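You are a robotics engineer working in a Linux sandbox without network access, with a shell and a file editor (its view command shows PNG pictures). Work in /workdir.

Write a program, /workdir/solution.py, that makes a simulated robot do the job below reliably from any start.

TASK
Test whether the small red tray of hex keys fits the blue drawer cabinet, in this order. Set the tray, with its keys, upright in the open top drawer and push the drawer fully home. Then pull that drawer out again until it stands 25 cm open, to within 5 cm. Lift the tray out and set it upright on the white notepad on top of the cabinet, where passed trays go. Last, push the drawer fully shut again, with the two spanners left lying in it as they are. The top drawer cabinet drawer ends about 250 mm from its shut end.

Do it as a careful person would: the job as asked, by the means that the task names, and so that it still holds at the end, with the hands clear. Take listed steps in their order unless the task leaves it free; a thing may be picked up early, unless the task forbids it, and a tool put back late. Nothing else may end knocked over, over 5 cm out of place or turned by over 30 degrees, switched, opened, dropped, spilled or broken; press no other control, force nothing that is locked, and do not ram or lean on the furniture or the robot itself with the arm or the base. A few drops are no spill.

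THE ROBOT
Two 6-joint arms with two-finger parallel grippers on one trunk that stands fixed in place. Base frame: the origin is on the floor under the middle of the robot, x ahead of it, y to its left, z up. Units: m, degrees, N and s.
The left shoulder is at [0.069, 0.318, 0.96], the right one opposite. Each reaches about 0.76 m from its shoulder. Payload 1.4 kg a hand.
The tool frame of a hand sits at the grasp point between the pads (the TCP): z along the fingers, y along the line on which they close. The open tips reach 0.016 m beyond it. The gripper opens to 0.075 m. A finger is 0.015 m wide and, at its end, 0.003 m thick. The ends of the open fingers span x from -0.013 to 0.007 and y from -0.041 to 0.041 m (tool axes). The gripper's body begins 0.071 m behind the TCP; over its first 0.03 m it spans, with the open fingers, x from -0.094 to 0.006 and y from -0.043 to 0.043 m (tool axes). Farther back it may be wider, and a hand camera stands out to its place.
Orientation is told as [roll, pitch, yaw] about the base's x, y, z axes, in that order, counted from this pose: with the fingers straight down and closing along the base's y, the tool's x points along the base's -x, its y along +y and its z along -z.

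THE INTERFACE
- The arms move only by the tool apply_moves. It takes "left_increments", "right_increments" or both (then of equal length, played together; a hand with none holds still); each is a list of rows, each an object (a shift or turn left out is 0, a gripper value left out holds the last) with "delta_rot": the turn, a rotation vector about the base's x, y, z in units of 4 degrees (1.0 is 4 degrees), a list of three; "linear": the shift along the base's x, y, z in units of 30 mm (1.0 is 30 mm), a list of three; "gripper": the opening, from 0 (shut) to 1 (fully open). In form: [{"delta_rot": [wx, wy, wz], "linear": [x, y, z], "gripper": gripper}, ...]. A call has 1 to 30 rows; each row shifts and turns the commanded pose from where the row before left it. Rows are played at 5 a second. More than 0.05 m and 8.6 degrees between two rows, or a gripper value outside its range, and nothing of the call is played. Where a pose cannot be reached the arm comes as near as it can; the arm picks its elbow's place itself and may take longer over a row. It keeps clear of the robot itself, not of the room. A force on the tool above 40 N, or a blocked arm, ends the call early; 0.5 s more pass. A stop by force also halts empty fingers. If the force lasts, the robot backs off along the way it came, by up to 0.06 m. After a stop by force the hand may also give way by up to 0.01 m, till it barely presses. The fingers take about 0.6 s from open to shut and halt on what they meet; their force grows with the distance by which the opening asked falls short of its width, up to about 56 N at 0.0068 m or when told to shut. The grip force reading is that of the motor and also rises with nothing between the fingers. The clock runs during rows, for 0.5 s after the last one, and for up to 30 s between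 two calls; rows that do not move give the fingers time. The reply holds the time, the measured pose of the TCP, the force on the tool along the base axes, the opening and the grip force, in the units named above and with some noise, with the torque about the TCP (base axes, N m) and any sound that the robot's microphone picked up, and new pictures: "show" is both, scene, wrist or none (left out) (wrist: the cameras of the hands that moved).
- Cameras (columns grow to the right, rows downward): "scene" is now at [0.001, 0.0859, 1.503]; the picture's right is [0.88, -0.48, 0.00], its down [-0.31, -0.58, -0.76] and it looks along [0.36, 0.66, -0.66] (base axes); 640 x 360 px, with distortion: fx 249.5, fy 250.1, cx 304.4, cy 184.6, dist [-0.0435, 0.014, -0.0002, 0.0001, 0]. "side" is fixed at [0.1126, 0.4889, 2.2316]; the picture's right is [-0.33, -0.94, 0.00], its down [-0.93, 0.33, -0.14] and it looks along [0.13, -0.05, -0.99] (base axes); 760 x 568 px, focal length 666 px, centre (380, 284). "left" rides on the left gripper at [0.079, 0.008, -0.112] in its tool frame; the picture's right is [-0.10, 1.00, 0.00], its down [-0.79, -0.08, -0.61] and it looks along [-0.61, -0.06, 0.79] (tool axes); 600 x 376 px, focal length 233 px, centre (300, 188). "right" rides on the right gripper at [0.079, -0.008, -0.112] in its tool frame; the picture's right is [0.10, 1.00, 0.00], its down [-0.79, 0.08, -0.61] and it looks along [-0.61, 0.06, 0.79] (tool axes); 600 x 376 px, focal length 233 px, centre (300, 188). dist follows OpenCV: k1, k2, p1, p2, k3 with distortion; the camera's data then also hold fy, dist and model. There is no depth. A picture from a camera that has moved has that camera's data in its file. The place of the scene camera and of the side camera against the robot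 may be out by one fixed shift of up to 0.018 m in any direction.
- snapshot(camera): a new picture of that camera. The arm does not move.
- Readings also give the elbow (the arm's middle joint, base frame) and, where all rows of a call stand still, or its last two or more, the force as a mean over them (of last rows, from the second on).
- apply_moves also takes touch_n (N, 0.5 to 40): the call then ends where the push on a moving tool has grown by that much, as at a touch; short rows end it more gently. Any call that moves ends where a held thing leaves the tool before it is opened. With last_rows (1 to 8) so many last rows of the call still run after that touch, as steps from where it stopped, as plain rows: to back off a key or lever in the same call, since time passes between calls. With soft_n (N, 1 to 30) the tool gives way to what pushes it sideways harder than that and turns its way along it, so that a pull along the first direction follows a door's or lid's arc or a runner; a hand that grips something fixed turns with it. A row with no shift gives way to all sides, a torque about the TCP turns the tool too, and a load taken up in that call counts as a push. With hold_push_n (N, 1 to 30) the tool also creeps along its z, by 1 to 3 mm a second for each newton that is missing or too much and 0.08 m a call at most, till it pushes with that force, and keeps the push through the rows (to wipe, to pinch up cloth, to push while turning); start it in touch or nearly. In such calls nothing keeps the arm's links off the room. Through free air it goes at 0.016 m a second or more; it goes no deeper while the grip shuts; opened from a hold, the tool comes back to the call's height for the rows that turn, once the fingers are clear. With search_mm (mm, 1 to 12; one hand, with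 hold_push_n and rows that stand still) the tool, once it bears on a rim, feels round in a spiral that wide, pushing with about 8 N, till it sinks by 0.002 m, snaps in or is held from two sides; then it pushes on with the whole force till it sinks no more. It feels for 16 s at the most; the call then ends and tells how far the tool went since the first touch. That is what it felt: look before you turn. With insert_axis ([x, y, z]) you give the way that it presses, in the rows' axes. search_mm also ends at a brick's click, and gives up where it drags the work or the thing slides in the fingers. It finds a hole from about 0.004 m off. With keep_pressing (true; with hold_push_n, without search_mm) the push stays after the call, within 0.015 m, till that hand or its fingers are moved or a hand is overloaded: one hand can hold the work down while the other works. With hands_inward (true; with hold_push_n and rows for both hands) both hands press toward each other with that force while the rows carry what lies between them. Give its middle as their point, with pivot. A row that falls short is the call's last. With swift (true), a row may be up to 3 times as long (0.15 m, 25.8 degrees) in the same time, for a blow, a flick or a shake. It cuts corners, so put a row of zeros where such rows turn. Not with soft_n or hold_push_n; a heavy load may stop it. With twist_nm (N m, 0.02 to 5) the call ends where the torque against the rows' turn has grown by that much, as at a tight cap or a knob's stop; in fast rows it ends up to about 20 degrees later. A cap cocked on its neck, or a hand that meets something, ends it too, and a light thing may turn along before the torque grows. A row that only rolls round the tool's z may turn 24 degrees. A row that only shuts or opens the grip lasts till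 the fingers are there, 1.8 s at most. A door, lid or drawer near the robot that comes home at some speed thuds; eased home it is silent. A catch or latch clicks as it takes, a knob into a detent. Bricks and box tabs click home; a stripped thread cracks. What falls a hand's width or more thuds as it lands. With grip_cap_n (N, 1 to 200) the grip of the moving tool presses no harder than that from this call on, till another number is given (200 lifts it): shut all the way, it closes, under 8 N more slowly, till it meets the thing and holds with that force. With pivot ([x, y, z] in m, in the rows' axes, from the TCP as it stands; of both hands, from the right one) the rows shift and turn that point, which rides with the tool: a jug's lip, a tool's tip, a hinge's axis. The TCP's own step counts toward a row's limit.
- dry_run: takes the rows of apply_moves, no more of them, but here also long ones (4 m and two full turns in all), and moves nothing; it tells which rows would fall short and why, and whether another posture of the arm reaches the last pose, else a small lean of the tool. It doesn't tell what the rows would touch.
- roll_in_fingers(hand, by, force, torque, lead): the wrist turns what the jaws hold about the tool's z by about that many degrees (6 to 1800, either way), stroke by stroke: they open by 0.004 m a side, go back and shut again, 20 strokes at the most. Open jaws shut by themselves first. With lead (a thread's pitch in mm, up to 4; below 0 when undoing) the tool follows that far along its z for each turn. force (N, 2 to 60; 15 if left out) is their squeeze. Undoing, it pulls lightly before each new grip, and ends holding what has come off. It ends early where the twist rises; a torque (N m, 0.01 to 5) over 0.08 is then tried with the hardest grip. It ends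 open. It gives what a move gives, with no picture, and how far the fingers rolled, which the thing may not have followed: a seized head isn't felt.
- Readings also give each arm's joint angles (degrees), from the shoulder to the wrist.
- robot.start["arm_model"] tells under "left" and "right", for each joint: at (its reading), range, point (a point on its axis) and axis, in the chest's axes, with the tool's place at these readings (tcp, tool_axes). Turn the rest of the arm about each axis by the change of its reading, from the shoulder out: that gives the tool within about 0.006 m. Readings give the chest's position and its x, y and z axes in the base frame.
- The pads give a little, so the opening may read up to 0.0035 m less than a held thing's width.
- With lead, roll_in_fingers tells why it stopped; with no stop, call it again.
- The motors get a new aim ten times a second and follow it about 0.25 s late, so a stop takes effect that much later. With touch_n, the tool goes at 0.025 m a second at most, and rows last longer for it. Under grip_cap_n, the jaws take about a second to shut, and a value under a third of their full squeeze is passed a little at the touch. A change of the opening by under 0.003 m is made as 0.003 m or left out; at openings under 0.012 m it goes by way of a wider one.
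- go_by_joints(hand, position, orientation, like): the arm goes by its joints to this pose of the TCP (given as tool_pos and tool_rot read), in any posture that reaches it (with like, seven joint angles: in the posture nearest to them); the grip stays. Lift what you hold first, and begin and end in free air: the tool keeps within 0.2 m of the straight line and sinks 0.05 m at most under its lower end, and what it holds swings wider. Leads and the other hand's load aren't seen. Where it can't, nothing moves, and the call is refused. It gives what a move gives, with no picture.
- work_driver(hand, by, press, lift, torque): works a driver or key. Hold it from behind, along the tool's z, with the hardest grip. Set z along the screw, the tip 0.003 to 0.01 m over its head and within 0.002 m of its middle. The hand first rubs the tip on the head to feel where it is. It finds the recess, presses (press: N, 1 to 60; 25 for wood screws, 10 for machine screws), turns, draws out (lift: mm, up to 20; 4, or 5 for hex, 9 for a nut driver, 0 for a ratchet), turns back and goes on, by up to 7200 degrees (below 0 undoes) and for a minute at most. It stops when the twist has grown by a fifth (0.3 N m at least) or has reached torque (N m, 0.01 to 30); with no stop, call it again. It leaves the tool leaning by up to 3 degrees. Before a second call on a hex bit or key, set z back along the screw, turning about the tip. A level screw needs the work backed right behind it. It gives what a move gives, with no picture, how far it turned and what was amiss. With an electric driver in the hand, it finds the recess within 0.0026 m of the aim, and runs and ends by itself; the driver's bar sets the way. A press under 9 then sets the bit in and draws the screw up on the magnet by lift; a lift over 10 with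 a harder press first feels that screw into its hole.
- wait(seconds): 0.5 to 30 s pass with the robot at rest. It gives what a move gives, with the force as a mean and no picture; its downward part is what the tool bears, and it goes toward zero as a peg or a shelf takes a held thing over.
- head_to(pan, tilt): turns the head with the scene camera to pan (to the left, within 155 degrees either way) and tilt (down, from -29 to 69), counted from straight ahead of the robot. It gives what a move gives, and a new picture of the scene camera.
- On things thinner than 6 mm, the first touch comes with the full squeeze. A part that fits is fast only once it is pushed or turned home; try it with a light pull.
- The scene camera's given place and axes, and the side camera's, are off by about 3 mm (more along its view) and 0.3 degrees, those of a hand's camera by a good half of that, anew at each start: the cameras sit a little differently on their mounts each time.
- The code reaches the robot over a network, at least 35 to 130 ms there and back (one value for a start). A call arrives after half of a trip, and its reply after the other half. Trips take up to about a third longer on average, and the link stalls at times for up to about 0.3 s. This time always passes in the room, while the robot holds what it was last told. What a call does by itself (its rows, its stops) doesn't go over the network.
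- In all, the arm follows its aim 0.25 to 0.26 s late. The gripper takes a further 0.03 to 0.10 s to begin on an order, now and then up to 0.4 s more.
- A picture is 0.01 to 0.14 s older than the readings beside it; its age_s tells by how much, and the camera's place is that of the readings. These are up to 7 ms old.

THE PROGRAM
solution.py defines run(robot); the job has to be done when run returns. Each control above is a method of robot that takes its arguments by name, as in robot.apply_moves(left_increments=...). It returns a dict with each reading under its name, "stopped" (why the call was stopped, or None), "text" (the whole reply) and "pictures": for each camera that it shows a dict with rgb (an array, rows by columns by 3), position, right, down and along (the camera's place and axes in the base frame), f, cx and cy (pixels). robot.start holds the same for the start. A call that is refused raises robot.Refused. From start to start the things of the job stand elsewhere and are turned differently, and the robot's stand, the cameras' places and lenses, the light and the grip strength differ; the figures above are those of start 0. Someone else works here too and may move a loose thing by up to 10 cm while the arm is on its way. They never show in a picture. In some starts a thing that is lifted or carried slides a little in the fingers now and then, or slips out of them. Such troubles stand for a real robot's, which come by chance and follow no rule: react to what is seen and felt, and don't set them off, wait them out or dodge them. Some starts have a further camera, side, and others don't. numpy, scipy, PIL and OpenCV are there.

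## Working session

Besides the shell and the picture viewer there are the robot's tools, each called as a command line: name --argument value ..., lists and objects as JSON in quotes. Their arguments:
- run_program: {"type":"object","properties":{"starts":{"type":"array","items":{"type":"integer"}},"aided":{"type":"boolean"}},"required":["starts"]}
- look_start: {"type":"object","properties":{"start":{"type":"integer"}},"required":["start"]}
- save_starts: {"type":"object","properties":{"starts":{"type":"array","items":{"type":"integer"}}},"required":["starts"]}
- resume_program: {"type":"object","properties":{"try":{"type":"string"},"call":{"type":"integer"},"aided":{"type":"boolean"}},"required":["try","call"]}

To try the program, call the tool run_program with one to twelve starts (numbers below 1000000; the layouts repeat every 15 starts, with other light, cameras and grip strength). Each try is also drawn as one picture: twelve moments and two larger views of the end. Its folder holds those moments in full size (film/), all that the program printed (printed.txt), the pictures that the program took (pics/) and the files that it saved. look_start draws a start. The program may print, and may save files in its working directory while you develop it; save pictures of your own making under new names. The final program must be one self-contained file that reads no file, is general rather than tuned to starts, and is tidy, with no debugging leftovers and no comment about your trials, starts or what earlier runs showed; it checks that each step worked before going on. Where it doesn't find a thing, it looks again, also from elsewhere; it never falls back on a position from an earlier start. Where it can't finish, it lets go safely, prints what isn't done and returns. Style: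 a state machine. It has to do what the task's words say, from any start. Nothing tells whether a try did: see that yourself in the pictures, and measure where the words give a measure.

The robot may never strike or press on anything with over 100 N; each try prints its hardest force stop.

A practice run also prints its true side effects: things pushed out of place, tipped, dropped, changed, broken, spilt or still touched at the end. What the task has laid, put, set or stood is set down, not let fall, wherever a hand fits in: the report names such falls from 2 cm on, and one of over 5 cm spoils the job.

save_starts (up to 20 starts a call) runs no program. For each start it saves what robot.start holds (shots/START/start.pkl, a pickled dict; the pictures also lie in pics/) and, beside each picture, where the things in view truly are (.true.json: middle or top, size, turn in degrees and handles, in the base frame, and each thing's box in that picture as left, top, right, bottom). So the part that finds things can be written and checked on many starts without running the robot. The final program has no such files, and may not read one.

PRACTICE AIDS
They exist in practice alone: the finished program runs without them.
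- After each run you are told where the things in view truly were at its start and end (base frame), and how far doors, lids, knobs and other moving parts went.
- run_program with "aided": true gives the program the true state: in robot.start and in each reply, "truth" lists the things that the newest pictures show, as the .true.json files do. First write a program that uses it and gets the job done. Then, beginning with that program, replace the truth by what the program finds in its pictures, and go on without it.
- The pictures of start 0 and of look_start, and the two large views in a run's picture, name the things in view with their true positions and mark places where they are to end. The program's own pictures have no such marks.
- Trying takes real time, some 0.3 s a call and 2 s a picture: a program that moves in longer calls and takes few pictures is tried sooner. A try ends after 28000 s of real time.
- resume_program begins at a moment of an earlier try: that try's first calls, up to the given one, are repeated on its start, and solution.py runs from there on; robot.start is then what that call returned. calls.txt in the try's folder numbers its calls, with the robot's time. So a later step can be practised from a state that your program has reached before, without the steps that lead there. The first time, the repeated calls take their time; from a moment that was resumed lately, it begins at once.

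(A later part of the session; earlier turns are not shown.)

```bash
cd /workdir && cat src/c_see.py && cat dev/debug.py
```

```text
# ---------------------------------------------------------------------------------------------------------
# Seeing: the things are coloured boxes. Templates find them, then their outlines are fitted to the pictures.
# ---------------------------------------------------------------------------------------------------------
EDGE_STEP = {"red": 3.5, "blue": 3.5, "white": 12.0}


def camera_pose(picture):
    axes = np.column_stack([picture["right"], picture["down"], picture["along"]])
    return frame(picture["position"], Rotation.from_matrix(axes).as_matrix())


class View:
    """One picture, its colour maps and its camera."""

    def __init__(self, picture):
        self.pose = camera_pose(picture)
        self.focal = np.array([picture["f"], picture.get("fy", picture["f"])])
        self.centre = np.array([picture["cx"], picture["cy"]]) - 0.5
        self.dist = np.zeros(5) if picture.get("dist") is None else np.array(picture["dist"], float)
        rgb = picture["rgb"].astype(np.float32)
        self.size = np.array(rgb.shape[1::-1])
        shares = (rgb + 8) / (rgb.mean(2, keepdims=True) + 8)
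        rgb /= np.median(shares[np.ptp(shares, axis=2) <= np.percentile(np.ptp(shares, axis=2), 60)], axis=0)
        r, g, b = rgb.transpose(2, 0, 1)
        self.maps = {"red": np.maximum(r - g, 0), "blue": np.maximum(b - r, 0), "white": rgb.min(2)}
        r, g, b = cv2.GaussianBlur(rgb, (0, 0), 0.8).transpose(2, 0, 1)
        self.light = (r + g + b) / 3
        self.red = (r - np.maximum(g, b)) / (r + g + 30) > 0.14
        self.blue = (b - r) / (b + r + 30) > 0.14
        self.hidden = np.zeros(self.light.shape, np.uint8)

    def edge_distances(self):
        """For each colour and eight directions, how far each pixel is from where the colour ends that way."""
        distances = []
        for name, step in EDGE_STEP.items():
            smooth = cv2.GaussianBlur(self.maps[name], (0, 0), 1.2)
            fall = np.int16(-100 / step * np.stack(np.gradient(smooth)[::-1], -1))
            edges, heading = cv2.Canny(fall[..., 0].copy(), fall[..., 1].copy(), 70, 130, L2gradient=True), bearing(fall)
            for direction in range(0, 360, 45):
                elsewhere = (edges == 0) | (np.abs(wrap(heading - direction)) > 35)
                distances.append(cv2.distanceTransform(np.uint8(elsewhere), cv2.DIST_L2, 3))
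        return np.where(ndimage.binary_erosion(self.hidden == 0), distances, np.nan)

    def bend(self, xy):
        k1, k2, p1, p2, k3 = self.dist
        x, y = xy[..., 0], xy[..., 1]
        r2 = np.minimum(x * x + y * y, 4.0)
        g = 1 + r2 * (k1 + r2 * (k2 + r2 * k3))
        return np.stack([x * g + 2 * p1 * x * y + p2 * (r2 + 2 * x * x),
                         y * g + p1 * (r2 + 2 * y * y) + 2 * p2 * x * y], -1)

    def project(self, points, pose=None):
        local = apply(invert(self.pose if pose is None else pose), points)
        return self.bend(local[..., :2] / np.maximum(local[..., 2:], 1e-4)) * self.focal + self.centre

    def rays(self, pixels):
        xy = seen = (pixels - self.centre) / self.focal
        for _ in range(8):
            xy = xy + seen - self.bend(xy)
        return unit(vector(xy[..., 0], xy[..., 1], 1) @ self.pose[:3, :3].T)

    @staticmethod
    def sample(image, pixels, order=1):
        return ndimage.map_coordinates(image, [pixels[..., 1], pixels[..., 0]], order=order, output=np.float32)

    def shows(self, pixels):
        return ((pixels > 2) & (pixels < self.size - 3)).all(-1) & (self.sample(self.hidden, pixels, 0) == 0)

    def hide(self, points, margin):
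        """Marks the convex shape of these points, and some pixels round it, as covered by the robot."""
        points = points[apply(invert(self.pose), points)[:, 2] > 0.01]
        if len(points):
            hull = cv2.convexHull(np.clip(self.project(points), -5000, 5000).astype(np.int32))
            cv2.fillConvexPoly(self.hidden, hull, 1)
            cv2.polylines(self.hidden, [hull], True, 1, 2 * int(margin))

    def cast(self, boxes, rays):
        """How far each ray goes, and the colour that it meets."""
        distances = np.array([box.hit(place_of(self.pose), rays) for box in boxes])
        nearest = distances.min(0)
        return nearest, np.where(np.isfinite(nearest), np.array([box.colour for box in boxes])[distances.argmin(0)], "")


class Plan:
    """A view laid flat on a level rectangle, as seen from above."""

    def __init__(self, view, pose, xs, ys, z, cell, boxes=()):
        self.view, self.pose, self.z, self.cell = view, pose, z, cell
        self.x, self.y = np.meshgrid(np.arange(*xs, cell), np.arange(*ys, cell), indexing="ij")
        points = apply(pose, vector(self.x, self.y, z).reshape(-1, 3))
        self.pixels = view.project(points).reshape(self.x.shape + (2,))
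        self.seen = view.shows(self.pixels)
        if boxes:
            sight = points - place_of(view.pose)
            self.seen &= (view.cast(boxes, unit(sight))[0] > length(sight) - 0.005).reshape(self.x.shape)

    def of(self, image):
        return self.view.sample(image.astype(np.float32), self.pixels) * self.seen

    def match(self, layers, reach, yaws):
        """The best score and pose of a template. Each layer pairs a map with the template's weights at x and y."""
        steps = np.arange(-int(reach / self.cell), int(reach / self.cell) + 1) * self.cell
        points = vector(*np.meshgrid(steps, steps, indexing="ij"), 0)
        best = (-np.inf, None)
        for yaw in yaws:
            x, y, _ = np.moveaxis(points @ turn(2, yaw), -1, 0)
            score = sum(cv2.filter2D(np.float32(image), -1, np.float32(weights(x, y)), borderType=cv2.BORDER_CONSTANT)
                        for image, weights in layers)
            at = np.unravel_index(score.argmax(), score.shape)
            if score[at] > best[0]:
                best = (score[at], self.pose @ flat(self.x[at], self.y[at], 0, yaw))
        return best


def band(x, y, size, inner, outer):
    """Weights that sum to one, between two distances outside the edge of a centred rectangle."""
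    outside = np.maximum(np.abs(x) - size[0] / 2, np.abs(y) - size[1] / 2)
    inside = (outside > inner) & (outside <= outer)
    return inside / inside.sum()


def search_cabinet(view):
    """The cabinet's top is a rectangle with a blue border and no blue within. Its front faces the robot."""
    plan = Plan(view, np.eye(4), (-0.6, 1.4), (-1.4, 1.4), (TOP_Z + RIM_Z) / 2, 0.008)
    blue, size = ndimage.maximum_filter(plan.of(view.blue), 3), (2 * HALF_WIDTH, DEPTH)
    score, pose = plan.match([(blue, lambda x, y: band(x, y, size, -0.012, 0) - band(x, y, size, -0.08, -0.035))],
                             0.43, range(0, 180, 2))
    if score < 0.4:
        return None
    return pose @ flat(0, 0, 0, 0 if invert(pose)[1, 3] < 0 else 180) @ frame([0, -DEPTH / 2, 0])


def search_opening(view, cabinet):
    """The opening at which the drawer best explains where the picture is blue."""
    plan = Plan(view, cabinet, (-FRONT_HALF, FRONT_HALF), (-TRAVEL - 0.1, 0.02), FRONT_Z[1], 0.006)
    pixels = plan.pixels[::4][plan.seen[::4]]
    rays, blue = view.rays(pixels), view.sample(view.blue.astype(np.uint8), pixels, 0) > 0

    def score(opening):
        colour = view.cast(cabinet_boxes(cabinet) + drawer_boxes(cabinet @ frame([0, -opening, 0])), rays)[1]
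        plain = np.isin(colour, ("dark", "metal", ""))
        return np.where(blue, 1, -1)[colour == "blue"].sum() + np.where(blue, -1, 0.05)[plain].sum()

    return max(np.arange(0, TRAVEL + 0.001, 0.005), key=score)


def search_pad(view, cabinet):
    """A white rectangle with a red binding at one end. Red on the white may be the tray."""
    plan = Plan(view, cabinet, (-HALF_WIDTH, HALF_WIDTH), (0, DEPTH), TOP_Z + PAD[2], 0.003)
    if not plan.seen.any():
        return None
    mat, red = np.median(plan.of(view.light)[plan.seen]), plan.of(view.red)
    white = plan.of((view.light > 1.4 * mat + 35) & ~view.red & ~view.blue)

    def sheet(x, y):
        return band(x, y + BINDING / 2, PAD[:2] - [0, BINDING], -1, 0)

    def binding(x, y):
        return band(x, y - (PAD[1] - BINDING) / 2, (PAD[0], BINDING), -1, 0)

    score, pose = plan.match([(white, lambda x, y: sheet(x, y) - 0.3 * binding(x, y) - band(x, y, PAD, 0.004, 0.014)),
                              (red, lambda x, y: 0.4 * sheet(x, y) + 0.3 * binding(x, y))], 0.11, range(0, 360, 4))
    return shifted(pose, TOP_Z * UP) if score > 0.55 else None


def search_tray(view, cabinet, boxes):
    """A red rectangle, other than the notepad's binding, on the drawer's floor, the cabinet's top or the notepad."""
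    found, pads = [], [box for box in boxes if box.part == "pad"]
    solid = cv2.morphologyEx(view.red.astype(np.uint8), cv2.MORPH_CLOSE, np.ones((7, 7), np.uint8))
    rows, columns = np.nonzero(solid)
    on_binding = view.cast(boxes, view.rays(np.column_stack([columns, rows])))[1] == "red"
    solid[rows[on_binding], columns[on_binding]] = 0
    for z, half, ys in ((TOP_Z, HALF_WIDTH, (-0.02, DEPTH)), (FLOOR_Z, INSIDE_HALF, (-TRAVEL, 0.1))):
        plan = Plan(view, cabinet, (-half, half), ys, z + 0.012, 0.003, boxes)
        score, pose = plan.match([(plan.of(solid), lambda x, y: band(x, y, TRAY, -1, 0) - band(x, y, TRAY, 0.008, 0.02))],
                                 0.1, range(0, 180, 4))
        found.append((score, shifted(pose, z * UP)))
    score, pose = max(found, key=lambda pair: pair[0])
    if pads and distance_to(pads, place_of(pose)) < 0.01:
        sight = place_of(pose) - place_of(view.pose)
        pose = shifted(pose, PAD[2] * sight / sight[2])
    return pose if score > 0.45 else None


def clutter_map(view, drawer, boxes):
    """A function that tells, for points, how likely something lies on the drawer's floor there."""
    plan = Plan(view, drawer, (-INSIDE_HALF, INSIDE_HALF), (0, TRAVEL), FLOOR_Z + 0.005, 0.004, boxes)
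    light = cv2.medianBlur(view.light, 3)
    busy = plan.of(np.abs(view.light - cv2.medianBlur(np.uint8(np.clip(light, 0, 255)), 15)) > 6 + 0.12 * light)
    inner = ndimage.binary_erosion(plan.seen, iterations=3)
    likely = np.where(inner, ndimage.gaussian_filter(busy * inner, 2), 0.02)

    def at(points):
        cells = (apply(invert(drawer), points)[..., :2] + [INSIDE_HALF, 0]) / plan.cell
        return ndimage.map_coordinates(likely, np.moveaxis(cells, -1, 0), order=1, mode="nearest")

    return at


def outline(view, boxes):
    """Visible points where red, white or blue ends: the points, their parts, colours and outward pixel normals."""
    points, tangents, corners, radii, parts = [], [], [], [], []
    for box, axis, a, b in itertools.product(boxes, range(3), (-1, 1), (-1, 1)):
        size, (i, j) = box.high - box.low, ((axis + 1) % 3, (axis + 2) % 3)
        count = max(2, int(size[axis] / (0.003 if box.part in ("tray", "pad") else 0.008)))
        f = np.zeros((count, 3))
        f[:, axis], f[:, i], f[:, j] = np.linspace(-0.9, 0.9, count), a, b
        points.append(apply(box.pose, (box.low + box.high + f * size) / 2))
        tangents += [box.pose[:3, axis]] * count
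        corners += [box.pose[:3, [i, j]].T] * count
        radii += [0 if box.part != "tray" else 0.005 if axis == 2 else 0.003 if f[0, 2] < 0 else 0.0015] * count
        parts += [box.part] * count
    points = np.vstack(points)
    lowest = np.where(np.array(parts) == "cabinet", BEAM_Z, FRONT_Z[0]) - 0.001
    keep = (points[:, 2] > lowest) & view.shows(view.project(points))
    points, tangents, corners, radii, parts = (np.array(a)[keep] for a in (points, tangents, corners, radii, parts))
    sight = points - place_of(view.pose)
    across = unit(np.cross(sight, tangents))
    (depth_a, side_a), (depth_b, side_b), (_, far_a), (_, far_b) = (
        view.cast(boxes, unit(sight) + s * across) for s in (3e-4, -3e-4, 2 / view.focal[0], -2 / view.focal[0]))
    usable = np.abs(np.minimum(depth_a, depth_b) - length(sight)) < np.where(parts == "tray", 0.007, 0.003)
    usable &= (side_a != side_b) & (side_a == far_a) & (side_b == far_b) & (side_a != "mixed") & (side_b != "mixed")
    colours = np.full(len(points), "", "U5")
    for name in ("blue", "white", "red"):
        colours[usable & ((side_a == name) | (side_b == name))] = name
    across *= np.where(side_b == colours, 1, -1)[:, None]
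    points -= across * (radii * (np.abs(dot(corners, across[:, None])).sum(1) - 1))[:, None]
    normals = unit(view.project(points + 1e-4 * across) - view.project(points))
    return tuple(a[colours != ""] for a in (points, parts, colours, normals))


def rough_fit(view, pixels, motions, colours, normals, weights, caps):
    """The likeliest change of the unknowns that lays an outline on edges, found by ever narrower random trials.

    The unknowns have a spread of one, and motions tells how each of them moves each of the outline's pixels."""
    chosen = np.linspace(0, 1, 200) * weights.sum()
    chosen = np.minimum(np.searchsorted(np.cumsum(weights), chosen), len(pixels) - 1)
    kinds = 8 * (colours[chosen, None] == list(EDGE_STEP)).argmax(1) + np.int32(np.round(bearing(normals[chosen]) / 45)) % 8
    _, sizes, ways = np.linalg.svd(motions[chosen].reshape(-1, motions.shape[-1]), full_matrices=False)
    ways = ways[:max(2, np.sum(sizes > np.sqrt(len(chosen))))]
    random, mean, cov = np.random.default_rng(0), np.zeros(len(ways)), 2 * np.eye(len(ways))
    for cap in caps:
        trials = random.multivariate_normal(mean, cov, 2000)
        at = pixels[chosen] + np.moveaxis(motions[chosen] @ (trials @ ways).T, -1, 0)
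        columns, rows = np.moveaxis(np.clip(at + 0.5, 0, view.size - 1).astype(int), -1, 0)
        misses = np.nan_to_num(np.minimum(view.edge_distances[kinds, rows, columns] / cap, 1), nan=0.6)
        best = trials[np.argsort(2 * weights.sum() * misses.mean(1) + dot(trials, trials))[:60]]
        mean, cov = best.mean(0), 1.5 * np.cov(best.T)
    return best[0] @ ways


def find_edges(view, pixels, colours, normals, reach):
    """Where each colour really ends along its normal, within reach pixels; NaN where it does not."""
    steps = np.arange(-reach - 2, reach + 2.01, 0.25)
    lines = pixels[:, None] + steps[:, None] * normals[:, None]
    levels = np.zeros(lines.shape[:2], np.float32)
    for name in set(colours):
        levels[colours == name] = view.sample(view.maps[name], lines[colours == name]) / EDGE_STEP[name]
    fall = -4 * ndimage.gaussian_filter1d(levels, 3.2, axis=1, order=1)
    best = (fall * np.exp(-0.5 * (steps / reach) ** 2)).argmax(1)
    rows = np.arange(len(best))
    good = (fall[rows, best] > 1) & view.shows(lines[rows, best]) & (np.abs(steps[best]) <= reach)
    return np.where(good[:, None], lines[rows, best], np.nan)


class Belief:
    """One Gaussian over where the things are and by how much the cameras and the working arm's readings are off.

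    Each entry has six numbers: a shift and a turn from its anchor frame, or an angle for each joint."""

    NAMES = ("cabinet", "drawer", "tray", "pad", "head", "lens", "offsets", "play")
    PLAY = np.array([0.25, 0.5, 0.5, 0.7, 0.6, 0.6])

    def __init__(self):
        self.slots = {name: slice(6 * i, 6 * i + 6) for i, name in enumerate(self.NAMES)}
        self.mean, self.cov = np.zeros(6 * len(self.NAMES)), np.zeros((6 * len(self.NAMES),) * 2)
        self.anchors, self.arm, self.holding, self.last_q = {}, None, False, FOLDED
        self.loosen("head", [0.01, 0.01, 0.007, 0.3, 0.3, 0.3])
        self.loosen("lens", [0.001, 0.001, 0.0015, 0.2, 0.2, 0.2])
        self.loosen("offsets", [1.0, 1.2, 1.2, 2.5, 2.2, 2.5])
        self.loosen("play", self.PLAY)
        self.mean[self.slots["offsets"]] = [0, 0.6, -0.4, 1.0, 0, 0]

    def loosen(self, name, spread):
        self.cov[self.slots[name], self.slots[name]] += np.diag(np.square(spread))

    def put(self, name, anchor, spread):
        """Starts afresh with a thing: the drawer's anchor is in the cabinet's frame, a held tray's in the tool's."""
        slot = self.slots[name]
        self.anchors[name], self.mean[slot], self.cov[slot], self.cov[:, slot] = anchor, 0, 0, 0
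        self.loosen(name, spread)

    def deviation(self, name, x):
        values = x[self.slots[name]]
        return frame(values[:3], Rotation.from_rotvec(values[3:], degrees=True).as_matrix())

    def arm_error(self, x):
        return x[self.slots["offsets"]] + x[self.slots["play"]]

    def tool(self, x):
        return self.arm.forward(self.arm.q - self.arm.error + self.arm_error(x))

    def pose(self, name, x=None):
        x = self.mean if x is None else x
        pose = self.anchors[name] @ self.deviation(name, x)
        if name == "drawer":
            return self.pose("cabinet", x) @ pose
        return self.tool(x) @ pose if name == "tray" and self.holding else pose

    def boxes(self, *names, x=None):
        return [box for name in names or SHAPES if name in self.anchors for box in SHAPES[name](self.pose(name, x))]

    def head_camera(self, given, x):
        error = self.deviation("head", x)
        return shifted(given, place_of(error)) @ frame(rotation=error[:3, :3])

    def note_motion(self):
        """The play and sag of the joints change as the arm moves, so what was known of them fades."""
        kept = 0.95 * np.exp(-np.abs(self.arm.q - self.last_q).max() / 40)
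        slot, self.last_q = self.slots["play"], self.arm.q
        self.mean[slot] *= kept
        self.cov[slot] *= kept
        self.cov[:, slot] *= kept
        self.loosen("play", self.PLAY * np.sqrt(1 - kept ** 2))

    def fit(self, view, camera, needed):
        """Fits the outlines to a view whose pose is camera(x), if it shows the needed parts. Tells whether it does."""
        values, vectors = np.linalg.eigh(self.cov)
        root = (vectors * np.sqrt(np.abs(values)))[:, values > 1e-10]
        z = np.zeros(root.shape[1])
        for reach in (None, 6, 4, 3, 2):
            x = self.mean + root @ z
            view.pose = camera(x)
            points, parts, colours, normals = outline(view, self.boxes(x=x))
            if len(points) < 10:
                return False
            groups = {str(name): parts == name for name in set(parts)}
            weights = sum(group * min(1, 25 / group.sum()) for group in groups.values())
            local = {name: apply(invert(self.pose(name, x)), points[group]) for name, group in groups.items()}

            def project(x):
                moved = np.zeros(points.shape)
                for name, group in groups.items():
                    moved[group] = apply(self.pose(name, x), local[name])
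                return view.project(moved, camera(x))

            pixels = project(x)
            motions = np.stack([project(x + 0.01 * way) - pixels for way in root.T], -1) / 0.01
            if reach is None:
                z = rough_fit(view, pixels, motions, colours, normals, weights, (24, 16, 12, 8, 6, 4, 3))
                continue
            noise = reach / 4 + 0.0005 * view.focal[0] / length(points - place_of(view.pose))
            misses = dot(pixels - find_edges(view, pixels, colours, normals, reach), normals) / noise
            slopes = (motions * normals[..., None]).sum(1) / noise[:, None]
            weights, misses = weights * np.isfinite(misses), np.nan_to_num(misses, nan=99)
            change, left = np.zeros(len(z)), misses
            for _ in range(6):
                weighted = slopes.T * weights / (1 + left ** 2)
                information = np.eye(len(z)) + weighted @ slopes
                change = -np.linalg.solve(information, weighted @ misses + z)
                left = misses + slopes @ change
            z = z + change
        shares = {name: np.mean(np.abs(left[group]) < 1.5) for name, group in groups.items() if group.sum() >= 15}
        shown = all(shares.get(name, 0) > 0.7 for name in needed) and shares.get("cabinet", 1) > 0.5
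        if shown:
            self.mean, self.cov = self.mean + root @ z, root @ np.linalg.solve(information, root.T)
        view.pose = camera(self.mean)
        return shown




# ---- development wrapper ----
import pickle, traceback, time
_LOG = open('log.txt', 'w')
_D = {'n': 0, 'truth': {}, 'job': None, 'clock': 0, 'pic': None}
def _log(*a):
    print(f"[{_D['clock']:6.1f}]", *a, file=_LOG, flush=True)
def _r(v, k=1, d=1): return np.round(np.asarray(v, float) * k, d).tolist()
class _Proxy:
    def __init__(s, r): s._r = r; s.start = r.start; s.Refused = r.Refused; s._note(r.start); s.calls = 0
    def _note(s, rep):
        _D['clock'] = rep.get('clock', _D['clock'])
        for t in rep.get('truth') or []: _D['truth'][t['name']] = dict(t, at=_D['clock'])
        if rep.get('pictures'): _D['pic'] = list(rep['pictures'].values())[0]
    def __getattr__(s, n):
        f = getattr(s._r, n)
        def g(**k):
            rep = f(**k); s.calls += 1; s._note(rep)
            ex = [l for l in rep['text'].split('\n') if l and not l.startswith(('left_', 'right_', 'chest', 'head', 'clock', 'right joints', 'left joints', 'stops so', 'picture', 'scene', 'left:', 'right:'))]
            if ex and n == 'apply_moves': _log('   TEXT', ex)
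            return rep
        return g
def _cab():
    T = _D['truth']; ins = T.get('top drawer cabinet drawer inside'); dr = T.get('top drawer cabinet drawer')
    if 'C' not in _D and ins and dr: _D['C'] = flat(*dr['handles'][0][:2], 0, ins['yaw']) @ frame([0, dr['now'] + .032, 0])
    return _D.get('C')
def _state():
    b = _D['job'].belief; out = []
    if 'cabinet' not in b.anchors: return ''
    c = invert(b.pose('cabinet')); C = _cab()
    for n, tn in (('tray', 'hex key tray'), ('pad', 'notepad')):
        if n in b.anchors:
            p = c @ b.pose(n); s = f"{n} {_r(place_of(p), 1000)} y{yaw_of(p):.0f} t{tilt_of(p):.1f}"
            t = _D['truth'].get(tn)
            if t and C is not None:
                q = invert(C) @ flat(*t['centre'], t['yaw']); mid = apply(p, [[0, 0, .009 if n == 'tray' else .004]])[0]
                s += f" err{_r(mid - place_of(q), 1000, 0)} {wrap(yaw_of(p) - yaw_of(q), 180):.0f} T{t['tilt']}"
            out.append(s)
    t = _D['truth'].get('top drawer cabinet drawer')
    if 'drawer' in b.anchors: out.append(f"open {_D['job'].opening * 1000:.1f}" + (f" ({t['now'] * 1000:.1f})" if t else ''))
    return ' | '.join(out)
_fit = Belief.fit
def _dfit(s, view, camera, needed):
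    job = _D['job']; wrist = view.size[0] == 600
    snap = dict(pic=_D['pic'], mean=s.mean.copy(), cov=s.cov.copy(), anchors=dict(s.anchors), holding=s.holding, needed=needed, hidden=view.hidden, truth=dict(_D['truth']),
                side=job.arm and job.arm.side, read=job.arm and job.arm.read_pose, mount=job.mount, wrist=wrist, start={k: v for k, v in job.robot.start.items() if k != 'pictures'})
    ok = _fit(s, view, camera, needed); sh = _D.pop('shares', {})
    _D['n'] += 1; n = _D['n']
    pickle.dump(snap, open(f'fit{n:03d}.pkl', 'wb'))
    if wrist or needed[0] == 'tray' or not ok: _log(f"  fit{n:03d}", 'W' if wrist else 'S', list(needed), {k[:3]: round(float(v), 2) for k, v in sorted(sh.items())}, _state(), ('dq %s' % _r(s.arm_error(s.mean))) if wrist else '')
    if wrist or needed[0] == 'tray' or sh.get(needed[0], 0) < .7:
        im = (255 * (_D['pic']['rgb'][..., ::-1] / 255.) ** .7).astype(np.uint8).copy()
        try:
            pose = view.pose; view.pose = camera(s.mean)
            P, parts, col, N = outline(view, s.boxes())
            for p, c in zip(view.project(P), col): cv2.circle(im, tuple(np.round(p).astype(int).tolist()), 0, {'red': (0, 255, 0), 'white': (255, 0, 255), 'blue': (0, 255, 255)}[c], 1)
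            view.pose = pose
        except Exception as e: _log('draw', e)
        if wrist: im = im[::-1, ::-1].copy()
        cv2.putText(im, f"{n} t={_D['clock']:.0f}", (3, 14), 0, .5, (0, 255, 0)); cv2.imwrite(f'ov{n:03d}.png', im)
    return ok
Belief.fit = _dfit
_play = Arm.play
def _dplay(s, aims, **o):
    try: _play(s, aims)
    finally: _dlog(s, aims)
def _dlog(s, aims, o='', r=''):
    j = _D['job']
    c = invert(j.belief.pose('cabinet')) if 'cabinet' in j.belief.anchors else np.eye(4)
    _log(f"    #{s.robot.calls} {s.side[0]} n{len(aims)} tip", _r(apply(c @ s.pose, [FINGER_CORNER])[0], 1000), 'lag', _r(c[:3, :3] @ (place_of(aims[-1]) - place_of(s.read_pose)), 1000), 'F', _r(c[:3, :3] @ s.reply[s.side + '_contact_force']), 'gap', s.gap, 'q', _r(s.q, 1, 0), o or '', r or '')
Arm.play = _dplay
def _wrap(name):
    f = getattr(Job, name)
    def g(s, *a, **k):
        _log('>>', name, _state() if name in ('stow', 'push', 'pull', 'pass_tray', 'nudge', 'let_go') else '')
        try: return f(s, *a, **k)
        except Trouble as e: _log('!! TROUBLE', name, e); raise
    setattr(Job, name, g)
for _n in ('fold', 'look', 'stow', 'push', 'pull', 'pass_tray', 'nudge', 'turn_tray', 'take', 'hold_over', 'set_down', 'let_go', 'put_back', 'lower_here'): _wrap(_n)
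def run(robot):
    job = _D['job'] = Job(_Proxy(robot))
    try: job.run()
    except Exception: _log(traceback.format_exc()); print(traceback.format_exc()[-900:])
    _log('END', _state()); print({k.name: v for k, v in job.tries.items()}, 'cpu %.0f' % time.process_time())
```

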